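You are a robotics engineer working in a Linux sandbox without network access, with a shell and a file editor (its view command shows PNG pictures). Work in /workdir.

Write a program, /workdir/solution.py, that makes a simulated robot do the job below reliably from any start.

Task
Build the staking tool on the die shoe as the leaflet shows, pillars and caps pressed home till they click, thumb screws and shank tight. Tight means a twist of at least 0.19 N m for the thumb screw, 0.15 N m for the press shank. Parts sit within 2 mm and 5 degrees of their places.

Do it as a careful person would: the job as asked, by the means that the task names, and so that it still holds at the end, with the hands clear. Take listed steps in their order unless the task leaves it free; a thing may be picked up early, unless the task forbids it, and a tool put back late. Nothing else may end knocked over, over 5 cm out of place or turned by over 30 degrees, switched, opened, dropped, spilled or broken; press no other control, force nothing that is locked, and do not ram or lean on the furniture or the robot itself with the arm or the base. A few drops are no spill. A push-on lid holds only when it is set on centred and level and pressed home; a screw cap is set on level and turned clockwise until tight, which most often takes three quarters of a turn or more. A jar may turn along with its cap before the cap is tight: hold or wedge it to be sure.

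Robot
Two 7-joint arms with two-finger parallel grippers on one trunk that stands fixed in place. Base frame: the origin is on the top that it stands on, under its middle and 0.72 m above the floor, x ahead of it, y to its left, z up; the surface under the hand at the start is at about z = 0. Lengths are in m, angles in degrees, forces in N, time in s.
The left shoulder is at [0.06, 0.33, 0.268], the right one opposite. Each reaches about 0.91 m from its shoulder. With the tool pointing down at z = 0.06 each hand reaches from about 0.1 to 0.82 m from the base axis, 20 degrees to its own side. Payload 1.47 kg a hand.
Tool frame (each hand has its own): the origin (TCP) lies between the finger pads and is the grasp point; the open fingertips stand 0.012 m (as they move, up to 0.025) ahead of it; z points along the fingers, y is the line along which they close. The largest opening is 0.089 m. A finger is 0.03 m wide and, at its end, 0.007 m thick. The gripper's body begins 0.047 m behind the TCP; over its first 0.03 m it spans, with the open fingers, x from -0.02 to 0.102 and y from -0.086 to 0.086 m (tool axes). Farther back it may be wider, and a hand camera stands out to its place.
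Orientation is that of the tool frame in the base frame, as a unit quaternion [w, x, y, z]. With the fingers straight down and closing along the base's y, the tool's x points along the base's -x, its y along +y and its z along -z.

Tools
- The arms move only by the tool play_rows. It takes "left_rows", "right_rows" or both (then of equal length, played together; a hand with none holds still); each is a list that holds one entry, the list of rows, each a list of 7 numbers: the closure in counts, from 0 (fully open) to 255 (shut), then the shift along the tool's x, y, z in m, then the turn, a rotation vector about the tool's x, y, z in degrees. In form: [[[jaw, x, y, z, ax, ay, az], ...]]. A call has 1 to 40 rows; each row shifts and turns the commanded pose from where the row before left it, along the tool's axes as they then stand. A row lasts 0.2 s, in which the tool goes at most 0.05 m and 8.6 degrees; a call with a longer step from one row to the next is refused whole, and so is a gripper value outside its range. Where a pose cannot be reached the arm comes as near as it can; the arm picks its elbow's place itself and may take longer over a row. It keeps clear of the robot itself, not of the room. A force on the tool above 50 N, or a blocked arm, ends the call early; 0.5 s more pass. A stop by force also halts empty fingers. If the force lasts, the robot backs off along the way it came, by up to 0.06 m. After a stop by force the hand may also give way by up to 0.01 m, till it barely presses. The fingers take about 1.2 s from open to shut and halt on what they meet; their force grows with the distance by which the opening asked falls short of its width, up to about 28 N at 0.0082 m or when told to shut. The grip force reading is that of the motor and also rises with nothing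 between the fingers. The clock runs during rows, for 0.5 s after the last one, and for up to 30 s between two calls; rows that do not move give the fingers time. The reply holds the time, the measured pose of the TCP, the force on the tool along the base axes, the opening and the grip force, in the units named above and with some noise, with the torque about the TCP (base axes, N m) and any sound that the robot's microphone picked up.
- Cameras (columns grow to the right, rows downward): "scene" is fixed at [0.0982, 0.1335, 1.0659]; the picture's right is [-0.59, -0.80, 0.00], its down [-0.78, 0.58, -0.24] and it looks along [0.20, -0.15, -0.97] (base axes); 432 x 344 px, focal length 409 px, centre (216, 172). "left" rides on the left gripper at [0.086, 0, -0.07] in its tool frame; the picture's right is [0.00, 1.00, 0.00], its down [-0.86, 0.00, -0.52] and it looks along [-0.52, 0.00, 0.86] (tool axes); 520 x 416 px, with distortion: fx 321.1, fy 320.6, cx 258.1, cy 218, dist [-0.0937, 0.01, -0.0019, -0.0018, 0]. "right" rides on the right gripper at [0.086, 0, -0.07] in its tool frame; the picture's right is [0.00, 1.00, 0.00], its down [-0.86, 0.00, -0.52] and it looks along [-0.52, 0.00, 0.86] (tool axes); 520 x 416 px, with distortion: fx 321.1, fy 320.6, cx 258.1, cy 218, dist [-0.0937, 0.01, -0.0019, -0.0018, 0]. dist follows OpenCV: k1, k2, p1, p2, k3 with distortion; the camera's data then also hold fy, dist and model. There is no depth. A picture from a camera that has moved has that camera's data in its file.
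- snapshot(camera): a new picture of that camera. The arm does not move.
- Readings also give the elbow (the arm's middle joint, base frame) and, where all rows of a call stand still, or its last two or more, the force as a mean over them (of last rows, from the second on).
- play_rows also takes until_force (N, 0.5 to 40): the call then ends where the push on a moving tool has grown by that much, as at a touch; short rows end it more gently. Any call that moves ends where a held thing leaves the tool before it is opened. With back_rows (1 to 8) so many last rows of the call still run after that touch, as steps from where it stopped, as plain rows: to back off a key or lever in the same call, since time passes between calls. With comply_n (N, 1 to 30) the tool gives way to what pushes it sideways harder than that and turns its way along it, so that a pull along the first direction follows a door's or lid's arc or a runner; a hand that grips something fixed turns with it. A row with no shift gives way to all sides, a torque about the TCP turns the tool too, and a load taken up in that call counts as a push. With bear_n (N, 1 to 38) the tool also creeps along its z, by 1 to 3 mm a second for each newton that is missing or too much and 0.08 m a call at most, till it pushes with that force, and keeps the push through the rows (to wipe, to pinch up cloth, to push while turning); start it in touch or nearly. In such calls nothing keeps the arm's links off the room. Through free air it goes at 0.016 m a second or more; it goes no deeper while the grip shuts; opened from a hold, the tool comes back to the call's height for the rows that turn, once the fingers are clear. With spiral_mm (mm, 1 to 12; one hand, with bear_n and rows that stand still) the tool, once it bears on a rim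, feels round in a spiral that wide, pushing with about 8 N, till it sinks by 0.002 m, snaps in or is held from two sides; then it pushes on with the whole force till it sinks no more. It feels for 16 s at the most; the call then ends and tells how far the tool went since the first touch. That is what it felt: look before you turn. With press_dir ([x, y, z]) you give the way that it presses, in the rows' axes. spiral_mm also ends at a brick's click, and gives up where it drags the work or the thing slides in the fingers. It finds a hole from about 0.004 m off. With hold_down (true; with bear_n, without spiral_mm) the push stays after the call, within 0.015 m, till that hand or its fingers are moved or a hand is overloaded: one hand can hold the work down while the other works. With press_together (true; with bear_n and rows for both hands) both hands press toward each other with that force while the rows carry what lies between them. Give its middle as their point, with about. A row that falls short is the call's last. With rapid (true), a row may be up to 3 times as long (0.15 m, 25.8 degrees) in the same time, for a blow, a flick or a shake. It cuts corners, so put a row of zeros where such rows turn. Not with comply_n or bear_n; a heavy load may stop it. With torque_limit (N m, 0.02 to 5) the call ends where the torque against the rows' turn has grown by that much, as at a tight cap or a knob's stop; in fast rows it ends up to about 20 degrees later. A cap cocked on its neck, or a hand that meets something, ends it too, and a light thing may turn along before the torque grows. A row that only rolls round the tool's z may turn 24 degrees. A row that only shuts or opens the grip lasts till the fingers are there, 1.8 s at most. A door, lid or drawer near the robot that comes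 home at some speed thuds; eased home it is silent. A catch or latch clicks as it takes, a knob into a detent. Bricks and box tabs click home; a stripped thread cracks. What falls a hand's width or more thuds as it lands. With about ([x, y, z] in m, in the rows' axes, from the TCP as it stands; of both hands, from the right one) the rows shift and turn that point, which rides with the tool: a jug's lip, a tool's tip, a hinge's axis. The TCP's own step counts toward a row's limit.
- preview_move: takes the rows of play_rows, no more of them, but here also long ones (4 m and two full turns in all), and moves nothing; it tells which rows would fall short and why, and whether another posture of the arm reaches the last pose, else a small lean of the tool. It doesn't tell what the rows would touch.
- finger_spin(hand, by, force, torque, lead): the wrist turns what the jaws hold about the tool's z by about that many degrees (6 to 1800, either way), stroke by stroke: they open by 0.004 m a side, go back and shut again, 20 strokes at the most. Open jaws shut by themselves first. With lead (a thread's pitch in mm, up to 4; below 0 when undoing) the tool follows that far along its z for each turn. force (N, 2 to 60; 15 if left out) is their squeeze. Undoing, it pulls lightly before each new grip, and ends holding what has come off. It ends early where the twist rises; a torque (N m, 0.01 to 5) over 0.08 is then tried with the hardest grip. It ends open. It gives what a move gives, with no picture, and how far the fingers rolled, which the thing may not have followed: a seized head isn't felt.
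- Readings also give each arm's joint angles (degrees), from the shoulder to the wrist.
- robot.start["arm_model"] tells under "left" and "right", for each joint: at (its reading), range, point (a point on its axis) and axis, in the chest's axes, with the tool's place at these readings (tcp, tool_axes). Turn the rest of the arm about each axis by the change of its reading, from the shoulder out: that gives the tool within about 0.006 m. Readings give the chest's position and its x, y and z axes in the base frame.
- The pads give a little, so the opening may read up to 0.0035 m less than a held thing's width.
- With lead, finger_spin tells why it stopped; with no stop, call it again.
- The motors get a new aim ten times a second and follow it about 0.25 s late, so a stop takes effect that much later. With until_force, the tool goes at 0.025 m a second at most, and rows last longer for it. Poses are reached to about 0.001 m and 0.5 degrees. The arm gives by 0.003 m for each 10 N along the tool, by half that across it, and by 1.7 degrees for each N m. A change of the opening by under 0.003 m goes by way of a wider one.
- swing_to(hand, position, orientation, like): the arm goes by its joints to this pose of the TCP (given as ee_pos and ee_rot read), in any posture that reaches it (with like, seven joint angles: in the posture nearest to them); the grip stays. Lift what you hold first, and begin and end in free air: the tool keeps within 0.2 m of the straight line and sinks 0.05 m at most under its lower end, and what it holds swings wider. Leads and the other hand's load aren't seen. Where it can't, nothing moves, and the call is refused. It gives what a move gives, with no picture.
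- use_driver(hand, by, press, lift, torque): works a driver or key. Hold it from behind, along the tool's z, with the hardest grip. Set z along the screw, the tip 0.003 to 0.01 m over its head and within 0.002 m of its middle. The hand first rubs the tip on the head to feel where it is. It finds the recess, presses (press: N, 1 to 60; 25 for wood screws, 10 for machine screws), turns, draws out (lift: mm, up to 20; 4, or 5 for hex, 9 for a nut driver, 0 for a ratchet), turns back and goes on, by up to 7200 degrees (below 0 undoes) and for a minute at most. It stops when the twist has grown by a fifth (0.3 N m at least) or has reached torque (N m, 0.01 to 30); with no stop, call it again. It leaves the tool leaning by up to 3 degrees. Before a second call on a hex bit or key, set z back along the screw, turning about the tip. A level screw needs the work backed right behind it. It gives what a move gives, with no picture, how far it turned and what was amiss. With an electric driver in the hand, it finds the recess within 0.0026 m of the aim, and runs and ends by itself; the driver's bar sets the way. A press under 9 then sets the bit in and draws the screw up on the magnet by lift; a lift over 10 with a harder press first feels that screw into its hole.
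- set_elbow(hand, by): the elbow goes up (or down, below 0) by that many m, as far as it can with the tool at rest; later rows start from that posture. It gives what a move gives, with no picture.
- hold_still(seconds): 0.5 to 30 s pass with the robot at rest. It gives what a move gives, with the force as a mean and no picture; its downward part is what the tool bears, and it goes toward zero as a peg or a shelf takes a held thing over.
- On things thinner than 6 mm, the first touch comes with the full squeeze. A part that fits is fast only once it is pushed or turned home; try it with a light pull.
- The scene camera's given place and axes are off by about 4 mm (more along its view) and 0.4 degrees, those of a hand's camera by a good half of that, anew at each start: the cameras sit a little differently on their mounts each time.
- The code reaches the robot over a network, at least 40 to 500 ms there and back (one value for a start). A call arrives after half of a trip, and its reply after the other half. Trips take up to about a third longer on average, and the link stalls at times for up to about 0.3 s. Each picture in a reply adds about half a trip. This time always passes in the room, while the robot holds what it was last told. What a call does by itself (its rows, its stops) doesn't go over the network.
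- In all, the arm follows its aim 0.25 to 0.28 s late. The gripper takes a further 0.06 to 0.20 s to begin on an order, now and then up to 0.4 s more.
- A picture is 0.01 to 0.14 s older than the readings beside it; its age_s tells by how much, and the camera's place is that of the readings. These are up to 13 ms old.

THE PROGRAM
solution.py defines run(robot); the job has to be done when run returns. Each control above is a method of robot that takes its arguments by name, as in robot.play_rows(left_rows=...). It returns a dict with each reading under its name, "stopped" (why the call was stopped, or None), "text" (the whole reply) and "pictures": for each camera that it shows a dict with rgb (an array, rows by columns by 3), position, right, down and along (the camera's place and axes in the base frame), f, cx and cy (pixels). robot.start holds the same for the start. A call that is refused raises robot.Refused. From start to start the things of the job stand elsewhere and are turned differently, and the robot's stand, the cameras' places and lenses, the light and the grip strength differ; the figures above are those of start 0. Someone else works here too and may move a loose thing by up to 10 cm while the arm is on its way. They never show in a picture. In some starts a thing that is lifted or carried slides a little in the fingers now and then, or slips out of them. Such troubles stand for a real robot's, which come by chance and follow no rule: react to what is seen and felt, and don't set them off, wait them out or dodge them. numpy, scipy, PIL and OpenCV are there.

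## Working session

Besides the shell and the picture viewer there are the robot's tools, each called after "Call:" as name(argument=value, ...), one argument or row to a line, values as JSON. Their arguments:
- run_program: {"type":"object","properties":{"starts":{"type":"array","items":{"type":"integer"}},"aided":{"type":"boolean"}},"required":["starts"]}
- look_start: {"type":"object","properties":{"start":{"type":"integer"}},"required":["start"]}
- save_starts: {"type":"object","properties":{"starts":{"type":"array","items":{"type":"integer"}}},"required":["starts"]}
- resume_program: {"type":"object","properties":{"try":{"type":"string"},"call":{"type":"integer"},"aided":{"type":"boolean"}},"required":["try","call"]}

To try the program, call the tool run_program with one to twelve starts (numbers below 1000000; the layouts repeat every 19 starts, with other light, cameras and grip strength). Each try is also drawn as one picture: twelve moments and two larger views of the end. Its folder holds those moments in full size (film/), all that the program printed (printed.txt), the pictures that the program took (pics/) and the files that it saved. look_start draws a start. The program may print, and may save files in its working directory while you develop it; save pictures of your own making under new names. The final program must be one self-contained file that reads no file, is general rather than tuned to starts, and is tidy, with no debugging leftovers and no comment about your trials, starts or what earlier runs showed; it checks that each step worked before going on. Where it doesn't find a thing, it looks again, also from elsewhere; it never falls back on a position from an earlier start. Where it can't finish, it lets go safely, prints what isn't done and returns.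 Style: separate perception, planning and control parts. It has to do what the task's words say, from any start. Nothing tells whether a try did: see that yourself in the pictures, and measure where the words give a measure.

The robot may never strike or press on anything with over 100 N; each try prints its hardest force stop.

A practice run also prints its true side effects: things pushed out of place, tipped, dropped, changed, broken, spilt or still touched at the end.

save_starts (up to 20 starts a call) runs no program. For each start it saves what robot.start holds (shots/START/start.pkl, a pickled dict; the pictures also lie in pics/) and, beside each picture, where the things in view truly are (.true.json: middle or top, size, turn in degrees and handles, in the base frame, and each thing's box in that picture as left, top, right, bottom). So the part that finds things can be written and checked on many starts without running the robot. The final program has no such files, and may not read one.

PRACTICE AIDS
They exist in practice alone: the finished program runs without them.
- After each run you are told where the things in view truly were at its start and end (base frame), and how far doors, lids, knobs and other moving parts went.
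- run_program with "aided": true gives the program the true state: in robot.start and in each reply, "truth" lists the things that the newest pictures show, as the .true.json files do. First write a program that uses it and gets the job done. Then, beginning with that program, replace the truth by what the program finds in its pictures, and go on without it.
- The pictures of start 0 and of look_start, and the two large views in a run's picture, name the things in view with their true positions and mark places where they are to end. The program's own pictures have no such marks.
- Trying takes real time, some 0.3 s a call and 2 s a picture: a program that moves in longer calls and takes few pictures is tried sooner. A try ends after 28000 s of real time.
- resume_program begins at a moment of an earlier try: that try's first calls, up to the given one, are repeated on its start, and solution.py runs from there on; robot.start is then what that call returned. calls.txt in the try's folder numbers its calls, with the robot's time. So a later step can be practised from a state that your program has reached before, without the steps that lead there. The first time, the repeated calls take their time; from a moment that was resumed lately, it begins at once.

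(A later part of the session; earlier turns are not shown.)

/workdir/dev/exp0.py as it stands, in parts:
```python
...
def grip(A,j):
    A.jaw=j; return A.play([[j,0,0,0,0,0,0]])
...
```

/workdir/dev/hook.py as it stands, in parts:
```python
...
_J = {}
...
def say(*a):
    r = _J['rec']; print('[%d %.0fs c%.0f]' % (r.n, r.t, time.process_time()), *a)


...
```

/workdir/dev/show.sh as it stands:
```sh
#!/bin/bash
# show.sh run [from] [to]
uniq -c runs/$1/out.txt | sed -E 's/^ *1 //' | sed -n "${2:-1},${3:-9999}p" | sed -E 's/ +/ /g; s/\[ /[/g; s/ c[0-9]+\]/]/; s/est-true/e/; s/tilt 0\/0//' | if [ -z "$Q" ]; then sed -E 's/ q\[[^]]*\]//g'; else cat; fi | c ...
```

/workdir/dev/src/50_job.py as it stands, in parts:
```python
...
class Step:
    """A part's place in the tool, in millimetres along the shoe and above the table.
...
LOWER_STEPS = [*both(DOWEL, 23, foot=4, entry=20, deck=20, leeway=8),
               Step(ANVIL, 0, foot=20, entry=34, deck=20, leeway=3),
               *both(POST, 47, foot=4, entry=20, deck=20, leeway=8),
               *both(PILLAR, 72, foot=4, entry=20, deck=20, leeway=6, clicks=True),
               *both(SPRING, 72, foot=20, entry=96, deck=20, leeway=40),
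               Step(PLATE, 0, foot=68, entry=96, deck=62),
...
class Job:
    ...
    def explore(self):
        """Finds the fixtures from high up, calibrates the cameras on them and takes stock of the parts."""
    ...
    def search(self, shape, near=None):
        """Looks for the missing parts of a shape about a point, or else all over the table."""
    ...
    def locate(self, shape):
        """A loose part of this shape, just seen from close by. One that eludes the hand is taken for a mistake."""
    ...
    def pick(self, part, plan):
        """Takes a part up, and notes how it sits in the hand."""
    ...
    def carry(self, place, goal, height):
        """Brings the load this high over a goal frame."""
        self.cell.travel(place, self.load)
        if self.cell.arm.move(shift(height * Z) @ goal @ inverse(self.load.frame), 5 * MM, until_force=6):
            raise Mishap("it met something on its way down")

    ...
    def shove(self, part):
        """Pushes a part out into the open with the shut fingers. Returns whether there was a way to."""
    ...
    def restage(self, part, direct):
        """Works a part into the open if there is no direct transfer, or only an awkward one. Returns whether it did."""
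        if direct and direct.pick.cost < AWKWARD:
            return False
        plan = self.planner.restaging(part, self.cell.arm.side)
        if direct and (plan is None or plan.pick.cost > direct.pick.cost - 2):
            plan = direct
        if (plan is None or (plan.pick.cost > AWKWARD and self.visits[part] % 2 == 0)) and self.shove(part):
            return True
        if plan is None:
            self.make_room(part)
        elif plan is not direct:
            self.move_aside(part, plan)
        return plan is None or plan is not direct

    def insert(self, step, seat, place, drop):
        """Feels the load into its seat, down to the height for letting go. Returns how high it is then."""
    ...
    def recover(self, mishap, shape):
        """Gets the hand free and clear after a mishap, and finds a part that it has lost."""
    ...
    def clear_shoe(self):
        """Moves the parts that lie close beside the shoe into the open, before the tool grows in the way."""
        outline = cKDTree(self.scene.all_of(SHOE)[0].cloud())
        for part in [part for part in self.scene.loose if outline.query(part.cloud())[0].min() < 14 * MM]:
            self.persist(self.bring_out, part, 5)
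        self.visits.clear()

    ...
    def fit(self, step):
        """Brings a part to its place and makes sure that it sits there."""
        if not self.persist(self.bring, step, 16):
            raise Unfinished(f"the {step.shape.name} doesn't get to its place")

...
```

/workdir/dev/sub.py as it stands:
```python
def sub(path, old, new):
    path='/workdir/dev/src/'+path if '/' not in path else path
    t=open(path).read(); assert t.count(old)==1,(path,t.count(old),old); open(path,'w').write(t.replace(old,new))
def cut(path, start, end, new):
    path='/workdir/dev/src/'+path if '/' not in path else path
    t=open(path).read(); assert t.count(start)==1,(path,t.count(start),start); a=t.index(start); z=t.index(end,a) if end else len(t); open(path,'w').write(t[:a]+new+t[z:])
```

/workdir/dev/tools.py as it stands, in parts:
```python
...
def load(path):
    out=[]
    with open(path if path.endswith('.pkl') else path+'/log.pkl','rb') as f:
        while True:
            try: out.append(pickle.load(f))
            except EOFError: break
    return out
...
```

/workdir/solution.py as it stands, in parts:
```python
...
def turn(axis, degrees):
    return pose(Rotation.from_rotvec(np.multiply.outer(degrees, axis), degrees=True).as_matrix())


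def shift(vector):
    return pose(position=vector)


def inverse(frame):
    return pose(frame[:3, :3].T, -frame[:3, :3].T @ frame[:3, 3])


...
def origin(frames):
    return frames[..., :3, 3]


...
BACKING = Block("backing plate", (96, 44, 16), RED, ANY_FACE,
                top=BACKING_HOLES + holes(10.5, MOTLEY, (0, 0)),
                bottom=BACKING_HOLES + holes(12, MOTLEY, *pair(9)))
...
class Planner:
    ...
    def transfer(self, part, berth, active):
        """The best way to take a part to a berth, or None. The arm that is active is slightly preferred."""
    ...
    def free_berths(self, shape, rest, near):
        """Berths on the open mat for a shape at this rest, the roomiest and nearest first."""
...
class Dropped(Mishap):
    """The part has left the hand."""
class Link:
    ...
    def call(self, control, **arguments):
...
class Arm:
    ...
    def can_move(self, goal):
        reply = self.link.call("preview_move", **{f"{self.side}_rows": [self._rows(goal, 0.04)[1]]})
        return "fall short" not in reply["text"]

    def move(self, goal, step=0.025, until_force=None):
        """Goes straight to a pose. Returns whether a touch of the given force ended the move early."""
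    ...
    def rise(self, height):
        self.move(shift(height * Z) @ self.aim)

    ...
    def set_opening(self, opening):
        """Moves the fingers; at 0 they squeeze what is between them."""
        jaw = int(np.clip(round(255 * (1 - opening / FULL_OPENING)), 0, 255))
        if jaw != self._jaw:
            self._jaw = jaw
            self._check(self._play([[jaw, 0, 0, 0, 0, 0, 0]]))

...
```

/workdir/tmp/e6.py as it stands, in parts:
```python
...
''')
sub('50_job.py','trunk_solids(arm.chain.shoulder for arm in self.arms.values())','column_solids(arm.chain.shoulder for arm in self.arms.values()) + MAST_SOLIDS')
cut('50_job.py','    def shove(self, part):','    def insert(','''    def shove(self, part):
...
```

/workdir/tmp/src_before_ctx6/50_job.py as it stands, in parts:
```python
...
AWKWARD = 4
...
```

```bash
cd /workdir; cat > tmp/e8.py <<'E'
import sys; sys.path.insert(0,'dev')
from sub import *
sub('50_job.py','''        if (plan is None or (plan.pick.cost > AWKWARD and self.visits[part] % 2 == 0)) and self.shove(part):
''','''        awkward = plan is None or plan.pick.cost > AWKWARD * (3 if self.visits[part] % 2 else 1)
        if awkward and self.shove(part):
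''')
E
cat > tmp/x_fault.py <<'E'
def _take(job, step):
    for _ in range(5):
        try:
            part = job.locate(step.shape)
            plan = job.planner.transfer(part, job.berth(step), 'left')
            job.pick(part, plan)
            return plan
        except Mishap as m: job.recover(m, step.shape)


def _spill(job, step, axis, degrees, height):
    """takes the part, turns it about one of its axes over the open mat and lets it fall"""
    P, shape = job.planner, step.shape
    part = job.locate(shape)
    for berth in P.free_berths(shape, turn(axis, degrees), np.array([0.35, 0, 0])):
        berth = berth._replace(frame=shift(height * Z) @ berth.frame, leeway=0)
        if axis is Y:
            plan = P.transfer(part, berth, 'left')
        else:
            plan = P.transfer(part, berth._replace(frame=shift(origin(berth.frame) + 0.05 * Z)), 'left')
        if plan: break
    job.pick(part, plan)
    job.carry(plan.place, plan.place.frame @ inverse(plan.grip.tool), 0)
    arm = job.cell.arm
    if axis is X:
        held = arm.aim @ job.load.frame
        for sign in (1, -1):
            goal = held @ turn(X, sign * degrees) @ inverse(job.load.frame)
            if arm.can_move(goal): arm.move(goal); break
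    arm.set_opening(0.08); job.load = None
    arm.rise(0.05)
    job.search(shape, origin(arm.frame))
    say('TRUE', [t for t in _J['rec'].truth if t['name'] == shape.name])


def _drop_on_tool(job, step, offset, height):
    plan = _take(job, step)
    seat = shift(-plan.drop * Z) @ plan.place.frame @ inverse(plan.grip.tool)
    job.carry(plan.place, shift(offset) @ seat, height)
    job.cell.arm.set_opening(job.cell.arm.opening + 0.02)
    job.cell.link.call('hold_still', seconds=2)
    job.recover(Dropped('injected'), step.shape)
    say('TRUE', [t for t in _J['rec'].truth if t['name'] == step.shape.name])


def _do(job, count):
    for task, step in job.tasks[:count]:
        task(step); job.tasks.pop(0); print('Done', step.shape.name)


def experiment(job):
    n = int(os.getcwd().rstrip('/').split('start')[-1].split('/')[0]) // 19
    job.explore(); job.clear_shoe()
    anvil, backing = LOWER_STEPS[2], Step(BACKING, 0, foot=20, entry=24, deck=20)
    if n == 2: _spill(job, anvil, Y, 140, 0.05); job.fit(anvil)
    if n == 3: _spill(job, backing, Y, 140, 0.05); job.fit(backing)
    if n == 4: _spill(job, anvil, X, 70, 0.0); job.fit(anvil)
    if n == 5: _do(job, 9); _drop_on_tool(job, LOWER_STEPS[9], np.array([0.012, 0.01, 0]), 0.07); _do(job, 2)
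    if n == 6: _do(job, 2); _drop_on_tool(job, anvil, np.array([0.008, 0.012, 0]), 0.07); _do(job, 2)
    if n == 7: _do(job, 7); _drop_on_tool(job, LOWER_STEPS[7], np.array([0.005, 0.04, 0]), 0.11); _do(job, 3)
    if n == 8: _do(job, 12); _drop_on_tool(job, LOWER_STEPS[12], np.array([0.008, 0.012, 0]), 0.06); _do(job, 2)
    say('finished', n)
E
python tmp/e8.py; python dev/build.py solution.py dev/hook.py tmp/x_fault.py; grep -n cwd -r runs/031_start22/printed.txt | head -2; python - <<'E'
for n,l in ((2,9),(3,9),(4,9),(5,9),(6,9),(7,9),(8,9)): print(19*n+l,end=' ')
E
```

```text
47 66 85 104 123 142 161 
```

Call:
run_program(
  starts=[47,67,87,108,128,148,168],
  aided=true,
)

```text
start 47: the program ran to its end; ended at 271 s after 101 calls; force stops 0; side effects: none; picture: runs/032_start47/film.png
truly, at the start (base frame, m): anvil block middle [0.188, -0.113, 0.008], turned -1.0 degrees; punch plate middle [0.442, -0.339, 0.006], turned -91.0 degrees; backing plate middle [0.242, -0.486, 0.008], turned -120.0 degrees; dowel pin middle [0.455, 0.229, 0.015], turned 12.0 degrees; stop post middle [0.195, 0.207, 0.029], turned -168.0 degrees; die spring middle [0.173, -0.315, 0.024], turned -99.0 degrees; staking punch middle [0.468, 0.013, 0.004], turned 172.0 degrees; stop post middle [0.189, -0.04, 0.029], turned -72.0 degrees; die spring middle [0.317, -0.394, 0.024], turned 56.0 degrees; staking punch middle [0.401, 0.063, 0.004], turned -17.0 degrees; guide pillar middle [0.423, 0.285, 0.05], turned -90.0 degrees; thumb screw middle [0.406, -0.107, 0.02], turned -165.0 degrees; pillar cap middle [0.358, -0.456, 0.008], turned 70.0 degrees; guide pillar middle [0.423, 0.235, 0.05], turned -90.0 degrees; thumb screw middle [0.237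, 0.049, 0.02], turned -19.0 degrees; pillar cap middle [0.53, -0.291, 0.008], turned -85.0 degrees
truly, at the end (base frame, m): anvil block middle [0.188, -0.113, 0.008], turned -1.0 degrees; punch plate middle [0.442, -0.339, 0.006], turned -91.0 degrees; backing plate middle [0.242, -0.486, 0.008], turned -120.0 degrees; die spring middle [0.173, -0.315, 0.024], turned -99.0 degrees; staking punch middle [0.468, 0.013, 0.004], turned 172.0 degrees; stop post middle [0.189, -0.04, 0.029], turned -72.0 degrees; die spring middle [0.317, -0.394, 0.024], turned 56.0 degrees; thumb screw middle [0.406, -0.107, 0.02], turned -165.0 degrees; pillar cap middle [0.358, -0.456, 0.008], turned 70.0 degrees; thumb screw middle [0.237, 0.049, 0.02], turned -19.0 degrees; pillar cap middle [0.53, -0.291, 0.008], turned -85.0 degrees; press shank middle [0.448, 0.352, 0.028], turned 118.0 degrees; leaflet middle [0.618, 0.025, 0.133], turned -89.0 degrees
Traceback (most recent call last):
  File "solution.py", line 2295, in g
    r = f(*a, **k)
  File "solution.py", line 1973, in pick
    arm = self.cell.descend(plan.pick)
                            ^^^^^^^^^
AttributeError: 'NoneType' object has no attribute 'pick'
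left 21 troubles 0

start 67: the program ran to its end; ended at 369 s after 158 calls; force stops 0; side effects: none; picture: runs/032_start67/film.png
truly, at the start (base frame, m): anvil block middle [0.536, -0.293, 0.008], turned -5.0 degrees; punch plate middle [0.416, -0.2, 0.006], turned 104.0 degrees; backing plate middle [0.281, -0.377, 0.008], turned 40.0 degrees; dowel pin middle [0.407, -0.009, 0.015], turned 81.0 degrees; stop post middle [0.566, 0.333, 0.029], turned -120.0 degrees; die spring middle [0.38, -0.047, 0.024], turned 36.0 degrees; staking punch middle [0.385, 0.458, 0.004], turned 60.0 degrees; stop post middle [0.085, 0.205, 0.029], turned 12.0 degrees; die spring middle [0.083, -0.223, 0.024], turned -45.0 degrees; staking punch middle [0.46, 0.298, 0.004], turned 118.0 degrees; guide pillar middle [0.373, 0.335, 0.05], turned -90.0 degrees; thumb screw middle [0.211, 0.102, 0.02], turned 178.0 degrees; pillar cap middle [0.351, 0.104, 0.008], turned -7.0 degrees; guide pillar middle [0.373, 0.285, 0.05], turned -90.0 degrees; thumb screw middle [0.118, 0.004, 0.02], turned 93.0 degrees; pillar cap middle [0.291, -0.2, 0.008], turned -11.0 degrees
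truly, at the end (base frame, m): anvil block middle [0.536, -0.293, 0.008], turned -5.0 degrees; punch plate middle [0.416, -0.2, 0.006], turned 104.0 degrees; backing plate middle [0.281, -0.377, 0.008], turned 40.0 degrees; die spring middle [0.38, -0.047, 0.024], turned 36.0 degrees; stop post middle [0.085, 0.205, 0.029], turned 12.0 degrees; die spring middle [0.083, -0.223, 0.024], turned -45.0 degrees; guide pillar middle [0.373, 0.335, 0.05], turned -90.0 degrees; thumb screw middle [0.481, 0.399, 0.02], turned 153.0 degrees; guide pillar middle [0.373, 0.285, 0.05], turned -90.0 degrees; thumb screw middle [0.118, 0.004, 0.02], turned 93.0 degrees; pillar cap middle [0.291, -0.2, 0.008], turned -11.0 degrees; press shank middle [0.285, -0.149, 0.028], turned 103.0 degrees; leaflet middle [0.577, 0.0, 0.133], turned -90.0 degrees
Traceback (most recent call last):
  File "solution.py", line 2295, in g
    r = f(*a, **k)
  File "solution.py", line 1973, in pick
    arm = self.cell.descend(plan.pick)
                            ^^^^^^^^^
AttributeError: 'NoneType' object has no attribute 'pick'
left 21 troubles 0

start 87: the program ran to its end; ended at 315 s after 131 calls; force stops 0; side effects: ds anvil is still touched; picture: runs/032_start87/film.png
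truly, at the start (base frame, m): anvil block middle [0.48, -0.222, 0.008], turned 168.0 degrees; punch plate middle [0.391, -0.088, 0.006], turned -84.0 degrees; dowel pin middle [0.344, 0.186, 0.015], turned -98.0 degrees; stop post middle [0.355, 0.041, 0.029], turned -34.0 degrees; die spring middle [0.232, -0.238, 0.024], turned -99.0 degrees; staking punch middle [0.187, 0.532, 0.004], turned -78.0 degrees; dowel pin middle [0.467, 0.348, 0.015], turned 158.0 degrees; stop post middle [0.34, 0.14, 0.029], turned 140.0 degrees; die spring middle [0.302, -0.35, 0.024], turned 65.0 degrees; staking punch middle [0.543, 0.288, 0.004], turned 94.0 degrees; guide pillar middle [0.373, 0.435, 0.05], turned -90.0 degrees; thumb screw middle [0.173, 0.182, 0.02], turned -157.0 degrees; pillar cap middle [0.429, 0.052, 0.008], turned 52.0 degrees; guide pillar middle [0.373, 0.385, 0.05], turned -90.0 degrees; pillar cap middle [0.255, -0.178, 0.008], turned -83.0 degrees; press shank middle [0.386, 0.1, 0.028], turned 172.0 degrees
truly, at the end (base frame, m): anvil block middle [0.425, -0.36, 0.074], turned 90.0 degrees; punch plate middle [0.391, -0.088, 0.006], turned -84.0 degrees; backing plate middle [0.164, -0.072, 0.008], turned -91.0 degrees; stop post middle [0.355, 0.041, 0.029], turned -34.0 degrees; die spring middle [0.232, -0.238, 0.024], turned -99.0 degrees; staking punch middle [0.187, 0.532, 0.004], turned -78.0 degrees; dowel pin middle [0.467, 0.348, 0.015], turned 158.0 degrees; stop post middle [0.34, 0.14, 0.029], turned 140.0 degrees; die spring middle [0.302, -0.35, 0.024], turned 65.0 degrees; staking punch middle [0.543, 0.288, 0.004], turned 94.0 degrees; guide pillar middle [0.373, 0.435, 0.05], turned -90.0 degrees; pillar cap middle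 [0.429, 0.052, 0.008], turned 52.0 degrees; guide pillar middle [0.373, 0.385, 0.05], turned -90.0 degrees; thumb screw middle [0.165, 0.031, 0.02], turned -98.0 degrees; pillar cap middle [0.255, -0.178, 0.008], turned -83.0 degrees; press shank middle [0.386, 0.1, 0.028], turned 172.0 degrees
Traceback (most recent call last):
  File "solution.py", line 1662, in move
    self._check(reply)
    ~~~~~~~~~~~^^^^^^^
  File "solution.py", line 1635, in _check
    raise (Dropped if "left the tool" in reply["stopped"] else Mishap)(reply["stopped"])
<run_path>.Mishap: stopped in row 12 (right hand): the arm was blocked (hand on something outside); the commanded pose is now the measured one
left 21 troubles 0

start 108: the program ran to its end; ended at 1162 s after 568 calls; force stops 0; side effects: none; picture: runs/032_start108/film.png
truly, at the start (base frame, m): punch plate middle [0.467, -0.214, 0.006], turned -86.0 degrees; backing plate middle [0.445, -0.003, 0.008], turned 38.0 degrees; dowel pin middle [0.182, 0.187, 0.015], turned 83.0 degrees; stop post middle [0.258, 0.194, 0.029], turned -35.0 degrees; die spring middle [0.4, -0.152, 0.024], turned 170.0 degrees; staking punch middle [0.445, 0.142, 0.004], turned 137.0 degrees; dowel pin middle [0.206, 0.139, 0.015], turned -70.0 degrees; stop post middle [0.497, 0.075, 0.029], turned -13.0 degrees; die spring middle [0.379, -0.362, 0.024], turned 51.0 degrees; staking punch middle [0.516, 0.328, 0.004], turned 144.0 degrees; guide pillar middle [0.423, 0.385, 0.05], turned -90.0 degrees; thumb screw middle [0.243, 0.016, 0.02], turned 145.0 degrees; guide pillar middle [0.423, 0.335, 0.05], turned -90.0 degrees; thumb screw middle [0.354, 0.418, 0.02], turned 111.0 degrees; pillar cap middle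 [0.553, -0.244, 0.008], turned 28.0 degrees; press shank middle [0.456, -0.053, 0.028], turned 131.0 degrees
truly, at the end (base frame, m): anvil block middle [0.319, 0.049, 0.028], turned 90.0 degrees; punch plate middle [0.391, 0.057, 0.015], turned -90.0 degrees; backing plate middle [0.445, -0.003, 0.008], turned 38.0 degrees; stop post middle [0.318, 0.003, 0.033], turned -56.0 degrees; die spring middle [0.319, -0.022, 0.044], turned -124.0 degrees; staking punch middle [0.445, 0.142, 0.004], turned 137.0 degrees; stop post middle [0.318, 0.097, 0.033], turned -7.0 degrees; die spring middle [0.318, 0.122, 0.044], turned 12.0 degrees; staking punch middle [0.516, 0.328, 0.004], turned 144.0 degrees; guide pillar middle [0.318, 0.122, 0.05], turned -144.0 degrees; thumb screw middle [0.243, 0.016, 0.02], turned 145.0 degrees; pillar cap middle [0.276, -0.186, 0.008], turned -80.0 degrees; guide pillar middle [0.318, -0.022, 0.05], turned -143.0 degrees; thumb screw middle [0.354, 0.418, 0.02], turned 111.0 degrees; pillar cap middle [0.553, -0.244, 0.008], turned 28.0 degrees; press shank middle [0.456, -0.053, 0.028], turned 131.0 degrees
Traceback (most recent call last):
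  File "solution.py", line 2182, in bring
    part, berth = self.locate(step.shape), self.berth(step)
                  ~~~~~~~~~~~^^^^^^^^^^^^
  File "solution.py", line 1967, in locate
    raise Unfinished(f"no {shape.name} is to be found")
<run_path>.Unfinished: no punch plate is to be found
left 12 troubles 1

start 128: the program ran to its end; ended at 974 s after 429 calls; force stops 0; side effects: none; picture: runs/032_start128/film.png
truly, at the start (base frame, m): anvil block middle [0.452, 0.125, 0.008], turned 52.0 degrees; punch plate middle [0.472, -0.137, 0.006], turned 74.0 degrees; backing plate middle [0.453, 0.016, 0.008], turned -142.0 degrees; stop post middle [0.376, 0.213, 0.029], turned -105.0 degrees; die spring middle [0.355, 0.043, 0.024], turned -98.0 degrees; staking punch middle [0.24, 0.286, 0.004], turned -9.0 degrees; dowel pin middle [0.497, 0.214, 0.015], turned -140.0 degrees; stop post middle [0.377, 0.274, 0.029], turned 142.0 degrees; die spring middle [0.356, -0.185, 0.024], turned 109.0 degrees; staking punch middle [0.513, 0.473, 0.004], turned -112.0 degrees; guide pillar middle [0.423, 0.535, 0.05], turned -90.0 degrees; thumb screw middle [0.2, 0.284, 0.02], turned -21.0 degrees; pillar cap middle [0.14, 0.015, 0.008], turned 165.0 degrees; guide pillar middle [0.423, 0.485, 0.05], turned -90.0 degrees; thumb screw middle [0.462, 0.529, 0.02], turned 30.0 degrees; pillar cap middle [0.209, -0.1, 0.008], turned 15.0 degrees
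truly, at the end (base frame, m): anvil block middle [0.318, 0.2, 0.028], turned 90.0 degrees; punch plate middle [0.472, -0.137, 0.006], turned 74.0 degrees; backing plate middle [0.453, 0.016, 0.008], turned -142.0 degrees; dowel pin middle [0.318, 0.223, 0.019], turned 75.0 degrees; stop post middle [0.341, -0.058, 0.029], turned -114.0 degrees; die spring middle [0.355, 0.043, 0.024], turned -98.0 degrees; staking punch middle [0.24, 0.286, 0.004], turned -9.0 degrees; dowel pin middle [0.318, 0.177, 0.019], turned -165.0 degrees; stop post middle [0.318, 0.153, 0.033], turned 139.0 degrees; die spring middle [0.356, -0.185, 0.024], turned 109.0 degrees; staking punch middle [0.513, 0.473, 0.004], turned -112.0 degrees; guide pillar middle [0.423, 0.535, 0.05], turned -90.0 degrees; thumb screw middle [0.2, 0.284, 0.02], turned -21.0 degrees; pillar cap middle [0.14, 0.015, 0.008], turned 165.0 degrees; guide pillar middle [0.423, 0.485, 0.05], turned -90.0 degrees; thumb screw middle [0.462, 0.529, 0.02], turned 30.0 degrees
left 17 troubles 1

start 148: the program ran to its end; ended at 1263 s after 567 calls; force stops 0; side effects: none; picture: runs/032_start148/film.png
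truly, at the start (base frame, m): anvil block middle [0.296, -0.126, 0.008], turned 148.0 degrees; punch plate middle [0.465, -0.209, 0.006], turned -83.0 degrees; backing plate middle [0.441, 0.043, 0.008], turned 150.0 degrees; dowel pin middle [0.265, 0.158, 0.015], turned 48.0 degrees; stop post middle [0.479, 0.169, 0.029], turned 9.0 degrees; die spring middle [0.352, -0.23, 0.024], turned 75.0 degrees; staking punch middle [0.536, 0.29, 0.004], turned 34.0 degrees; dowel pin middle [0.247, 0.229, 0.015], turned 149.0 degrees; stop post middle [0.179, 0.272, 0.029], turned -98.0 degrees; die spring middle [0.384, -0.087, 0.024], turned -134.0 degrees; staking punch middle [0.549, 0.399, 0.004], turned -131.0 degrees; guide pillar middle [0.423, 0.385, 0.05], turned -90.0 degrees; thumb screw middle [0.418, 0.154, 0.02], turned -43.0 degrees; pillar cap middle [0.169, 0.115, 0.008], turned 122.0 degrees; guide pillar middle [0.423, 0.335, 0.05], turned -90.0 degrees; thumb screw middle [0.475, 0.208, 0.02], turned 66.0 degrees
truly, at the end (base frame, m): anvil block middle [0.318, 0.049, 0.028], turned 90.0 degrees; punch plate middle [0.318, 0.05, 0.074], turned -90.0 degrees; backing plate middle [0.441, 0.043, 0.008], turned 150.0 degrees; dowel pin middle [0.318, 0.073, 0.019], turned -180.0 degrees; stop post middle [0.318, 0.003, 0.033], turned 14.0 degrees; die spring middle [0.318, 0.122, 0.044], turned -174.0 degrees; dowel pin middle [0.318, 0.027, 0.019], turned 136.0 degrees; stop post middle [0.318, 0.097, 0.033], turned -93.0 degrees; die spring middle [0.318, -0.022, 0.044], turned 110.0 degrees; staking punch middle [0.549, 0.399, 0.004], turned -131.0 degrees; guide pillar middle [0.318, 0.122, 0.05], turned -150.0 degrees; thumb screw middle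 [0.418, 0.154, 0.02], turned -43.0 degrees; pillar cap middle [0.169, 0.115, 0.008], turned 122.0 degrees; guide pillar middle [0.318, -0.022, 0.05], turned -151.0 degrees; pillar cap middle [0.304, -0.194, 0.008], turned 111.0 degrees; press shank middle [0.194, -0.044, 0.028], turned 29.0 degrees
left 11 troubles 2

start 168: the program ran to its end; ended at 3667 s after 2394 calls; force stops 0; side effects: none; picture: runs/032_start168/film.png
truly, at the start (base frame, m): anvil block middle [0.195, -0.276, 0.008], turned -84.0 degrees; punch plate middle [0.394, -0.309, 0.006], turned 37.0 degrees; dowel pin middle [0.477, 0.05, 0.015], turned 44.0 degrees; stop post middle [0.505, 0.256, 0.029], turned 48.0 degrees; die spring middle [0.224, -0.108, 0.024], turned 80.0 degrees; staking punch middle [0.401, -0.142, 0.004], turned -128.0 degrees; stop post middle [0.24, 0.255, 0.029], turned -90.0 degrees; die spring middle [0.446, -0.503, 0.024], turned -108.0 degrees; staking punch middle [0.457, 0.113, 0.004], turned 8.0 degrees; guide pillar middle [0.423, 0.185, 0.05], turned -90.0 degrees; thumb screw middle [0.564, 0.133, 0.02], turned -144.0 degrees; pillar cap middle [0.229, -0.516, 0.008], turned -173.0 degrees; guide pillar middle [0.423, 0.135, 0.05], turned -90.0 degrees; thumb screw middle [0.254, -0.235, 0.02], turned 62.0 degrees; pillar cap middle [0.385, -0.476, 0.008], turned -116.0 degrees; press shank middle [0.447, -0.219, 0.028], turned 118.0 degrees
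truly, at the end (base frame, m): 
Traceback (most recent call last):
  File "solution.py", line 2407, in _do
    task(step); job.tasks.pop(0); print('Done', step.shape.name)
    ~~~~^^^^^^
  File "solution.py", line 2175, in fit
    raise Unfinished(f"the {step.shape.name} doesn't get to its place")
<run_path>.Unfinished: the backing plate doesn't get to its place
left 9 troubles 21
```

```bash
cd /workdir; for s in 108 168; do echo "== $s"; Q=1 W=200 dev/show.sh 032_start$s | sed -n '/injected/,$p' | grep -v -E "transfer NONE" | cut -c1-210 | head -24; done
```

```text
== 108
Trouble with the punch plate: injected
[434 899s] take_stock 3 views: 
[434 899s] TRUE [{'name': 'punch plate', 'centre': [0.391, 0.057, 0.015], 'size': [0.176, 0.044, 0.012], 'yaw': -90.0, 'tilt': 173, 'foot_top_z': [0.0, 0.031]}]
[480 991s] take_stock 18 views: 
[524 1075s] take_stock 18 views: 
[568 1161s] take_stock 18 views: 
Traceback (most recent call last):
 File "solution.py", line 2352, in run
 globals().get('experiment', lambda job: job.run())(job)
 ~~~~~~~~~~~~~~~~~~~~~~~~~~~~~~~~~~~~~~~~~~~~~~~~~~^^^^^
 File "solution.py", line 2417, in experiment
 if n == 5: _do(job, 9); _drop_on_tool(job, LOWER_STEPS[9], np.array([0.012, 0.01, 0]), 0.07); _do(job, 2)
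 ~~~^^^^^^^^
 File "solution.py", line 2407, in _do
 task(step); job.tasks.pop(0); print('Done', step.shape.name)
 ~~~~^^^^^^
 File "solution.py", line 2174, in fit
 if not self.persist(self.bring, step, 16):
 ~~~~~~~~~~~~^^^^^^^^^^^^^^^^^^^^^^
 File "solution.py", line 1896, in persist
 if attempt(subject):
 ~~~~~~~^^^^^^^^^
 File "solution.py", line 2182, in bring
 part, berth = self.locate(step.shape), self.berth(step)
== 168
Trouble with the backing plate: injected
[621 1278s] take_stock 3 views: plate[419 -159 8] t0
[621 1278s] TRUE [{'name': 'backing plate', 'centre': [0.418, -0.159, 0.008], 'size': [0.096, 0.044, 0.016], 'yaw': -100.0, 'tilt': 180, 'foot_top_z': [0.0, 0.016]}]
[625 1288s] settle plate m2.41 q1.06 d[0.1 -0.1 0.3] r0.1 e [0.8 0.5 0.4] tilt 0/180
[625 1288s] relocate plate[419 -158 8] t0 moved 0.2 e [0.8 0.6 0.1] tilt 0/180
[625 1288s] transfer cost 8.6 grip c4.4 tip[-11.4 7.3] drop-0.0 | l c3.0 lean60 op52 q[37 38 4 113 99 48 -147] | l c1.2 lean60 op58 q[53 14 0 135 122 38 -150]
[632 1308s] track plate q0.97 d[-0.4 0.2 0. ] r0.0 e [0.4 0.7 0.1] tilt 0/180
[634 1313s] pick opening 44.0 of 44.0
[639 1320s] track plate q0.82 d[0.3 -0.2 -0.7] r0.1 e [-0.1 -0.5 -0. ] tilt 0/180
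[642 1325s] push touched True short by 6.6 F[1.1 1.1 1.2]
[644 1326s] track plate q0.77 d[-0.2 -0.1 0.1] r0.1 e [0.3 0.2 0.1] tilt 0/180
[647 1331s] push touched True short by 6.8 F[-0.1 -0.3 0.3]
[649 1332s] track plate q0.82 d[0.5 -0.1 -0.6] r0.2 e [0.7 -0. -0.9] tilt 0/180
[652 1337s] push touched True short by 5.9 F[0.4 0.3 0.9]
[654 1338s] track plate q0.82 d[-0.3 0. -0.3] r0.1 e [0.3 -0.5 -1.6] tilt 0/180
[657 1344s] push touched True short by 5.8 F[0.2 1.1 1.4]
[659 1344s] track plate q0.83 d[-0.2 -0.1 0.1] r0.0 e [0.1 -0.5 -1.1] tilt 0/180
[662 1350s] push touched True short by 6.0 F[-0.1 -0.7 1.3]
[664 1351s] track plate q0.85 d[0.3 -0.1 0.2] r0.2 e [0.3 0.4 -1.5] tilt 0/180
[667 1356s] push touched True short by 6.4 F[-0.5 0. 0.8]
[669 1357s] track plate q0.80 d[-0.1 0.1 -0.4] r0.1 e [0. -0.5 -1.5] tilt 0/180
[672 1362s] push touched True short by 5.7 F[-0.1 0.2 0.8]
[674 1363s] track plate q0.80 d[-0.1 0. -0.3] r0.1 e [0.2 -0.2 -0.9] tilt 0/180
[677 1369s] push touched True short by 5.7 F[0.6 -0.4 1.5]
```

View /workdir/runs/032_start168/film.png

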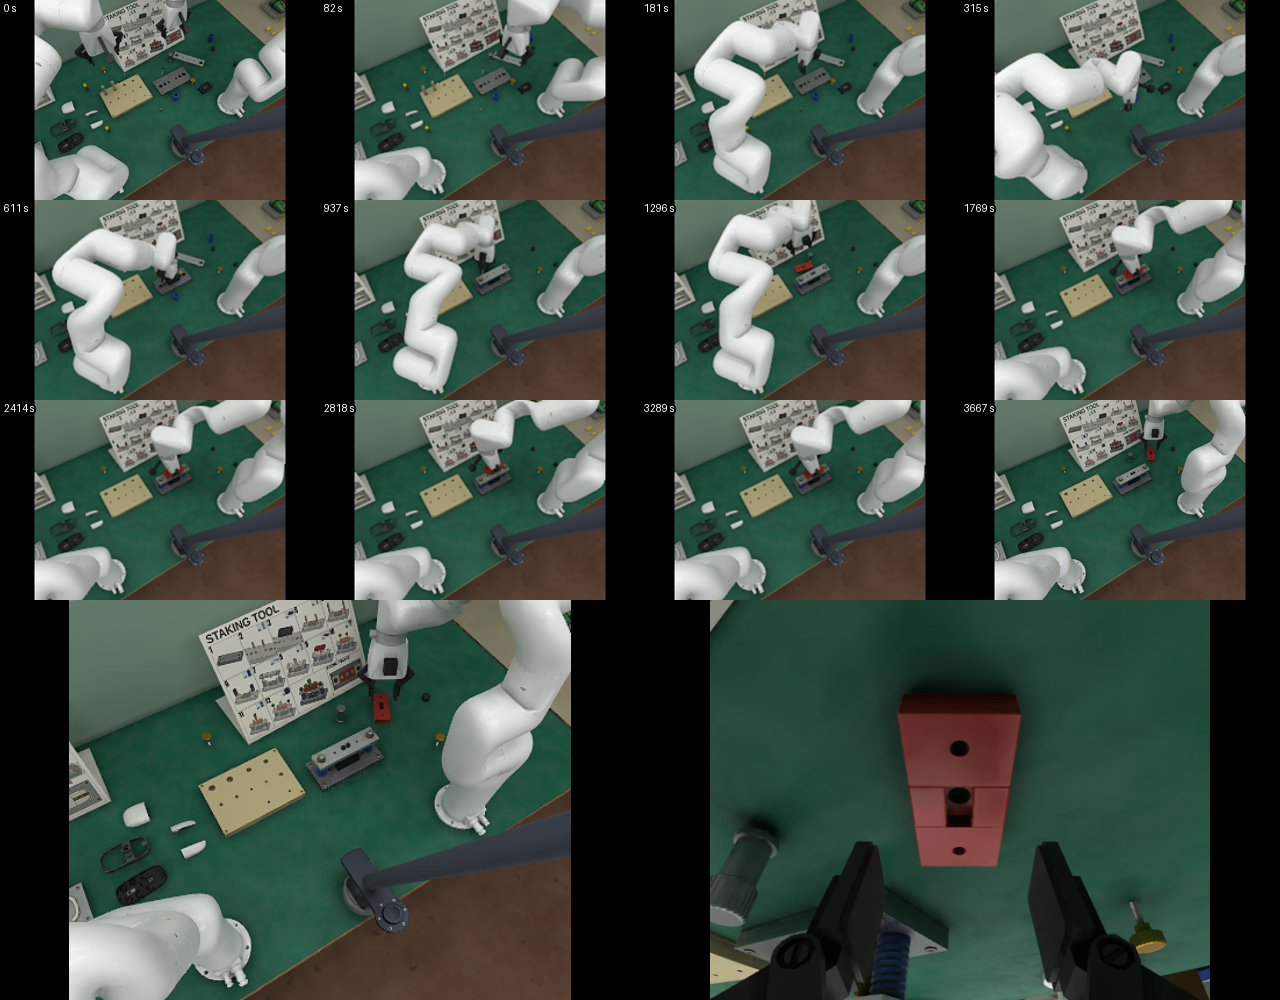

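```bash
cd /workdir
cp -r dev/src tmp/src_ctx9_a; sed -n '/^def evidence/,$p' dev/src/20_vision.py | sed -n '1,215p'
```

```text
def evidence(shape, frames, views):
    """How much the views speak for the shape at each frame, and how much of it they could see.

    Colours count where they differ from what would be seen without it, edges where they run as its
    own do. Steel that mirrors the table or the hand has no colour of its own. A full view counts about 1.
    """
    support, cover = np.zeros((2, len(frames)))
    for view in views:
        spots, depths = view.project(origin(frames))
        margin = FOCAL * shape.radius / np.maximum(depths, 0.01)
        near = (np.abs(spots - PRINCIPAL) < PRINCIPAL + margin[:, None]).all(axis=1) & (depths > 0)
        if not near.any():
            continue
        camera = inverse(view.frame)
        spun, skin_seen, edges_seen = shape.face(frames[near], origin(view.frame))
        placed = (camera @ spun).astype(np.float32)
        rotations = np.swapaxes(placed[:, :3, :3], 1, 2)
        cues = [_skin_evidence(shape, view, placed, rotations, skin_seen, camera[:3, 2])]
        if shape.outlined:
            cues.append(_edge_evidence(shape, view, placed, rotations, edges_seen))
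            support[near] -= _overflow(shape, view, placed)
        for gain, weight in cues:
            support[near] += (gain * weight).sum(axis=1) / len(cues)
            cover[near] += weight.sum(axis=1) / len(cues)
    return support, cover


def _skin_evidence(shape, view, placed, rotations, seen, up):
    skin = shape.skin
    points = transform(placed, skin.points.astype(np.float32))
    normals = skin.normals.astype(np.float32) @ rotations
    toward = -points / np.sqrt(np.einsum("nmk,nmk->nm", points, points))[..., None]
    facing = np.einsum("nmk,nmk->nm", normals, toward)
    mirrors_table = 2 * facing * (normals @ up) - toward @ up < 0.2
    mirroring = np.isin(skin.colours, (STEEL, FLAT_STEEL)) & (mirrors_table | (points[..., 2] < UNDER_HAND))
    fine, coarse, free = view.look_up(points, 2 * MM)
    codes = view.codes.take(fine)
    own, other = AGREEMENT[skin.colours, codes], AGREEMENT[view.expected.take(coarse), codes]
    weight = np.maximum(facing, 0) * (seen & free & ~mirroring) * (skin.areas / shape.mean_area)
    return own * (2 - other) - 1, weight


def _overflow(shape, view, placed):
    """The share of the shape's outline beyond which one of its colours goes on unexplained."""
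    corners = transform(placed, shape.corners.astype(np.float32))
    rim = np.take_along_axis(corners, (view.pixels(corners) @ COMPASS.T).argmax(axis=1)[..., None], axis=1)
    rim[..., :2] += COMPASS * (1 * MM + 3.5 * rim[..., 2:] / FOCAL)
    sides = np.roll(rim, -1, axis=1) - rim
    fine, coarse, free = view.look_up(rim + np.multiply.outer([0.125, 0.375, 0.625, 0.875], sides), 2 * MM)
    codes, expected = view.codes.take(fine), view.expected.take(coarse)
    own = np.max([AGREEMENT[colour].take(codes) for colour in shape.colours], axis=0)
    strange = np.maximum(own - AGREEMENT[expected, codes], 0) * (free & (expected != UNKNOWN))
    lengths = np.linalg.norm(sides[..., :2], axis=2)
    return (strange.mean(axis=0) * lengths).sum(axis=1) / lengths.sum(axis=1)


def _edge_samples(shape, placed, rotations):
    """The edge samples in the camera's frame, and their spans across the line of sight."""
    points = transform(placed, shape.edges.points.astype(np.float32))
    spans = shape.edges.spans.astype(np.float32) @ rotations
    return points, spans[..., :2] - points[..., :2] * (spans[..., 2:] / np.maximum(points[..., 2:], 0.01))


def _edge_evidence(shape, view, placed, rotations, seen):
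    points, spans = _edge_samples(shape, placed, rotations)
    fine, _, free = view.look_up(points, 2 * MM)
    du, dv = spans[..., 0], spans[..., 1]
    length = np.hypot(du, dv) + 1e-9
    edges = view.edges.reshape(-1, 2).take(fine, axis=0)
    match = (edges[..., 0] * (dv * dv - du * du) - edges[..., 1] * (2 * du * dv)) / (127 * length * length)
    return 2 * np.maximum(match, 0) - 0.35, length * (seen & free) / (6 * np.sqrt(shape.mean_area))


def climb(shape, frames, views, freedom, reach, rng, tries=14):
    """Improves each frame by random steps that shrink from the given reach to a millimetre."""
    lever = np.repeat([1, 1.2 / shape.radius], 3)
    support = evidence(shape, frames, views)[0]
    for size in np.geomspace(reach, 1 * MM, np.linalg.matrix_rank(freedom) + 1):
        steps = rng.normal(size=(len(frames), tries, 6)) * rng.uniform(size=(len(frames), tries, 6)) ** 1.5
        trials = nudge(frames[:, None], (steps @ freedom.T) * lever * 1.3 * size)
        scores = evidence(shape, trials.reshape(-1, 4, 4), views)[0].reshape(len(frames), tries)
        best = np.arange(len(frames)), scores.argmax(axis=1)
        frames = np.where((scores[best] > support)[:, None, None], trials[best], frames)
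        support = np.maximum(scores[best], support)
    return frames


def edge_equations(shape, frame, view, reach, tolerance=2 * MM):
    """Matches the shape's edges with the picture's, up to reach pixels off.

    Returns weighted linear equations for a nudge of the shape and for a change of the camera's mount
    and bias, and the misses in pixels that they are to make good.
    """
    camera = view.frame
    spun, _, seen = shape.face(frame[None], origin(camera))
    placed = inverse(camera) @ spun
    points, spans = (array[0] for array in _edge_samples(shape, placed, np.swapaxes(placed[:, :3, :3], 1, 2)))
    keep = seen[0] & view.look_up(points, tolerance)[2]
    points, spans = points[keep], spans[keep]
    if not len(points):
        return np.zeros((0, 6)), np.zeros((0, 9)), np.zeros(0)
    normals = unit(spans[:, ::-1] * [-1, 1])
    offsets = np.arange(-reach - 1.5, reach + 1.6, 0.5)
    spots = (view.pixels(points)[:, None] + offsets[:, None] * normals[:, None]).astype(np.float32)
    along = (normals[:, None, ::-1] * [-1, 1]).astype(np.float32)
    lines = sum(cv2.remap(view.image, spots + step * along, None, cv2.INTER_CUBIC) * view.gains for step in (-1, 0, 1))
    slopes = np.linalg.norm(lines[:, 4:] + lines[:, 3:-1] - lines[:, 1:-3] - lines[:, :-4], axis=2) / 9
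    before, middle, after = slopes[:, :-2], slopes[:, 1:-1], slopes[:, 2:]
    offsets = offsets[3:-3]
    appeal = np.sqrt(middle) * ((middle >= before) & (middle > after)) / (1 + (1.5 * offsets / reach) ** 2)
    best = np.arange(len(points)), appeal.argmax(axis=1)
    bend = np.minimum(before[best] - 2 * middle[best] + after[best], -1e-6)
    misses = offsets[best[1]] + np.clip(0.25 * (before[best] - after[best]) / bend, -0.25, 0.25)
    extent = FOCAL * np.linalg.norm(spans, axis=1) / points[:, 2]
    weights = (appeal[best] > 0) * middle[best] ** 2 / (middle[best] ** 2 + 16) * np.minimum(extent / 8, 1)
    weights = np.sqrt(weights) / (1 + (2.5 * misses / reach) ** 2)
    pulls = FOCAL * np.c_[normals, -(normals * points[:, :2]).sum(axis=1) / points[:, 2]] / points[:, 2:]
    turns = np.cross(points - origin(placed[0]), pulls)
    for_shape = np.c_[pulls @ camera[:3, :3].T, turns @ camera[:3, :3].T]
    for_camera = -np.c_[pulls, np.cross(points, pulls), for_shape[:, :3]]
    return for_shape * weights[:, None], for_camera * weights[:, None], misses * weights


def scaled(freedom, shape, distance):
    """The twists by which a shape moves about this far in each way that it is free to."""
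    return freedom * np.repeat([distance, distance / shape.radius], 3)[:, None]


def refine(shape, frame, views, freedom, doubt=3 * MM, moved=np.zeros(6)):
    """Settles a frame that is nearly right, or is so once moved by so many doubts, on the edges in the views."""
    spread = scaled(freedom, shape, doubt)
    for reach in (4, 3, 2, 2, 1.5):
        equations = [edge_equations(shape, nudge(frame, spread @ moved), view, reach) for view in views]
        slopes = np.vstack([equation[0] for equation in equations]) @ spread
        misses = np.concatenate([equation[2] for equation in equations])
        moved = moved + np.linalg.solve(slopes.T @ slopes + np.eye(6), slopes.T @ misses - moved)
    return rate(shape, nudge(frame, spread @ moved), views)


def rate(shape, frame, views):
    support, cover = (value[0] for value in evidence(shape, frame[None], views))
    return Fit(frame, support - 0.15 * cover, support / (cover + 0.1))


def sweep(shape, rest, lift, grid, plan):
    """For each cell of the grid, the best frame of the shape resting there, and a rough score.

    The score sets what is seen of the shape from above against the margin around it.
    plan(colour, layer) gives the unexplained colour of each cell, so many cells above the table.
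    """
    laid = shift(Z * (lift + shape.depth_below(rest))) @ rest
    spun, seen, _ = shape.face(laid[None], Z)
    points, upward = transform(spun[0], shape.skin.points), shape.skin.normals @ spun[0, 2, :3]
    top = seen[0] & (upward > 0.45) & (shape.skin.colours != MAT)
    points, weights = points[top], (upward * shape.skin.areas)[top]
    layers = np.c_[shape.skin.colours[top], np.round((points[:, 2].max() - points[:, 2]) / (4 * grid.cell))]
    outline = transform(laid, shape.corners)[:, :2]
    rim = outline[(outline @ COMPASS.T).argmax(axis=0)] + COMPASS * (2 * MM + grid.cell)
    sides = np.roll(rim, -1, axis=0) - rim
    margin = (rim + np.multiply.outer(midpoints(6, 1), sides)).reshape(-1, 2)
    lengths = np.tile(np.linalg.norm(sides, axis=1), 6)
    beside = layers[cKDTree(points[:, :2]).query(margin)[1]]
    lengths *= 1.3 * shape.outlined / lengths.sum()
    terms = []
    for layer in np.unique(layers, axis=0):
        inside, outside = (layers == layer).all(axis=1), (beside == layer).all(axis=1)
        if weights[inside].sum() > 0.05 * weights.sum():
            terms.append((plan(int(layer[0]), round(points[inside, 2].mean() / grid.cell)),
                          np.vstack([points[inside, :2], margin[outside]]),
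                          np.r_[weights[inside] / weights.sum(), -lengths[outside]]))
    yaws = shape.yaws(rest)
    half = int(np.linalg.norm(margin, axis=1).max() / grid.cell) + 2
    scores = np.zeros((len(yaws), *grid.size), np.float32)
    for (score, spin), (colours, spots, shares) in itertools.product(zip(scores, turn(Z, yaws)), terms):
        kernel = np.zeros((2 * half + 1, 2 * half + 1), np.float32)
        np.add.at(kernel, tuple(np.round(spots @ spin[:2, :2].T / grid.cell).astype(int).T + half), shares)
        score += cv2.filter2D(colours, -1, kernel, borderType=cv2.BORDER_CONSTANT)
    best = scores.max(axis=0)
    peaks = np.nonzero((best > 0.05) & (best == cv2.dilate(best, np.ones((5, 5), np.uint8))))
    return shift(grid.points(np.transpose(peaks), 0)) @ turn(Z, yaws[scores[:, *peaks].argmax(axis=0)]) @ laid, best[peaks]


def distinct(shape, frames, support, count):
    """The best supported frames that are not much alike."""
    marks = transform(frames, np.array([Z if isinstance(shape, Turned) else X + Y, np.zeros(3)]) * shape.radius)
    chosen, left = [], support > 0
    while left.any() and len(chosen) < count:
        chosen.append(np.where(left, support, -np.inf).argmax())
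        left &= np.linalg.norm(marks - marks[chosen[-1]], axis=2).max(axis=1) > 0.6 * shape.radius
    return frames[chosen]


def search(shape, views, surfaces, count, rng, possible=lambda part: True):
    """Possible fits of the shape to what is unexplained on some surfaces, (region, height) each. Best first."""
    cell = np.clip(shape.radius / 14, 2 * MM, 8 * MM)
    maps = {colour: [view.unexplained(colour) for view in views] for colour in shape.colours}
    found = []
    for region, lift in surfaces:
        grid = Grid(region, cell)

        @functools.cache
        def plan(colour, layer):
            total, number = grid.gather(views, maps[colour], layer * cell)
            return np.maximum(total / (number + 0.3), 0)

        found += [sweep(shape, rest, lift, grid, plan) for rest in shape.rests]
    frames = distinct(shape, *map(np.concatenate, zip(*found)), 20 + 10 * count)
    for keep, reach, tries in ((4 + 3 * count, 2 * cell, 14), (2 + 2 * count, 2 * cell, 40), (2 + count, cell, 40)):
        frames = np.array([frame for frame in frames if possible(Thing(shape, frame))])
        if len(frames):
            frames = distinct(shape, frames, 9 + evidence(shape, frames, views)[0], keep)
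            frames = climb(shape, frames, views, ON_SURFACE, reach, rng, tries)
    return sorted((refine(shape, frame, views, ON_SURFACE) for frame in frames), key=lambda fit: -fit.merit)
```

```bash
cd /workdir; cat dev/off.py
```

```text
import sys,time,pickle; sys.path.insert(0,'/workdir/dev')
from lib import *
from tools import load,grid,save
np.set_printoptions(precision=2,suppress=True,linewidth=160)
def quat(q): return Rotation.from_quat([q[1],q[2],q[3],q[0]]).as_matrix()
def views_of(log,cams=None,sel=None):
    st=log[0][2]; ch={s:Chain(st,s) for s in ('left','right')}
    cams=cams or {s:Camera(st['pictures'][s]) for s in ch}
    trunk=column_solids(c.shoulder for c in ch.values())+MAST_SOLIDS
    out=[]; last=st
    for i,(n,k,r) in enumerate(log):
        if 'left_ee_pos' in r or 'right_ee_pos' in r: last={**last,**r}
        if n=='snapshot' and k['camera']!='scene' and (sel is None or i in sel):
            sol=list(trunk)
            for s in ch:
                fr=shift(cams[s].bias)@pose(quat(last[s+'_ee_rot']),last[s+'_ee_pos'])
                sol+=ch[s].links(np.radians(last[s+'_joint angles']))+[Solid(b) for b in transform(fr,hand_corners(hand_boxes(last[s+'_opening'])))]
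            v=View(r['pictures'][k['camera']],cams[k['camera']],sol); v.i=i; v.truth=r.get('truth',[]); v.last=last; v.side=k['camera']; v.state=r.get('state'); out.append(v)
    return out,cams
SHAPES={s.name:s for s in list(PARTS)+[SHOE,RACK,LEAFLET]}
def cams_at(log,i):
    st=log[0][2]; cams={s:Camera(st['pictures'][s]) for s in ('left','right')}
    for n,k,r in log[:i]:
        if n=='snapshot': cams[k['camera']].balance(r['pictures'][k['camera']]['rgb'])
    state=[r['state'] for n,k,r in log[:i+1] if 'state' in r][-1]
    for s in cams: cams[s].mount,cams[s].bias=state['cams'][s]
    return cams
def scene_of(state):
    sc=Scene(lambda:0)
    for n,f,kind in state['things']: getattr(sc,kind).append(Thing(SHAPES[n],f.copy()))
    return sc
def overlay(v,things,scale=1,col=(255,0,255),shade=False):
    im=cv2.resize(v.image,None,fx=scale,fy=scale,interpolation=cv2.INTER_CUBIC)
    if shade:
        m=cv2.resize(((v.expected==MOTLEY)|(v.depth<0)).astype(np.uint8),im.shape[1::-1],interpolation=cv2.INTER_NEAREST)>0
        im[m]=(im[m]*0.7+np.array([60,0,60])).astype(np.uint8)
    for t in things:
        spun,_,seen=t.shape.face(t.frame[None],origin(v.frame))
        P=transform(spun[0],t.shape.edges.points)[seen[0]]
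        uv,d=v.project(P)
        for (a,b),z in zip((uv+0.5)*scale-0.5,d):
            if z>0.03 and 0<=a<im.shape[1]-1 and 0<=b<im.shape[0]-1: im[int(round(b)),int(round(a))]=col
    return im
def crop(v,things,centre,half=0.04,out=260,**k):
    uv,d=v.project(np.array([centre])); h=half*FOCAL/d[0]; s=out/(2*h)
    M=np.array([[s,0,out/2-s*uv[0,0]],[0,s,out/2-s*uv[0,1]]])
    im=cv2.warpAffine(v.image,M,(out,out),flags=cv2.INTER_CUBIC)
    for t in things:
        spun,_,seen=t.shape.face(t.frame[None],origin(v.frame))
        q,_=v.project(transform(spun[0],t.shape.edges.points)[seen[0]])
        for a,b in q@M[:,:2].T+M[:,2]:
            if 0<=a<out-1 and 0<=b<out-1: im[int(round(b)),int(round(a))]=(255,0,255)
    return im
def alltruth(log,name):
    return np.array(sorted({tuple(t['centre'])+(t['tilt'],t['yaw']) for n,k,r in log for t in r.get('truth',[]) if t['name']==name})).reshape(-1,5)
def replay(run,i):
    """scene, planner and readings as of the last snapshot at or before call i"""
    log=load(f'runs/{run}'); st=log[0][2]; last=dict(st)
    for n,k,r in log[:i+1]: last.update(r)
    sc=scene_of(last['state'])
    if 'clutter' in last['state']: sc.clutter.full=np.unpackbits(last['state']['clutter'])[:sc.clutter.full.size].reshape(sc.clutter.full.shape)>0
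    return log,sc,Planner({k:Chain(st,k) for k in ('left','right')},sc),last
def reach_of(last,side): return Reach(0,side,pose(quat(last[side+'_ee_rot']),last[side+'_ee_pos']),np.radians(last[side+'_joint angles']),last[side+'_opening'])
def th(t): return '%s%s t%.0f'%(t.shape.name.split()[-1],(t.position*1000).round().astype(int),angle_between(t.axis,Z))
def rshow(r): return r and '%s c%.1f lean%.0f op%.0f q%s'%(r.side[0],r.cost,angle_between(r.frame[:3,2],-Z),r.opening*1000,np.degrees(r.posture).round().astype(int))
def pshow(r): return r and 'cost %.1f grip c%.1f tip%s w%.0f drop%.1f | %s | %s'%(r.cost,r.grip.cost,(transform(r.grip.tool,tip_reach(r.grip.width)*Z[None])[0][[0,2]]*1000).round(1),r.grip.width*1000,r.drop*1000,rshow(r.pick),rshow(r.place))
def first(s):
    st,last=pickle.load(open('/workdir/tmp/first.pkl','rb'))[s]; sc=scene_of(last['state'])
    if 'clutter' in last['state']: sc.clutter.full=np.unpackbits(last['state']['clutter'])[:sc.clutter.full.size].reshape(sc.clutter.full.shape)>0
    return sc,Planner({k:Chain(st,k) for k in ('left','right')},sc),last
```

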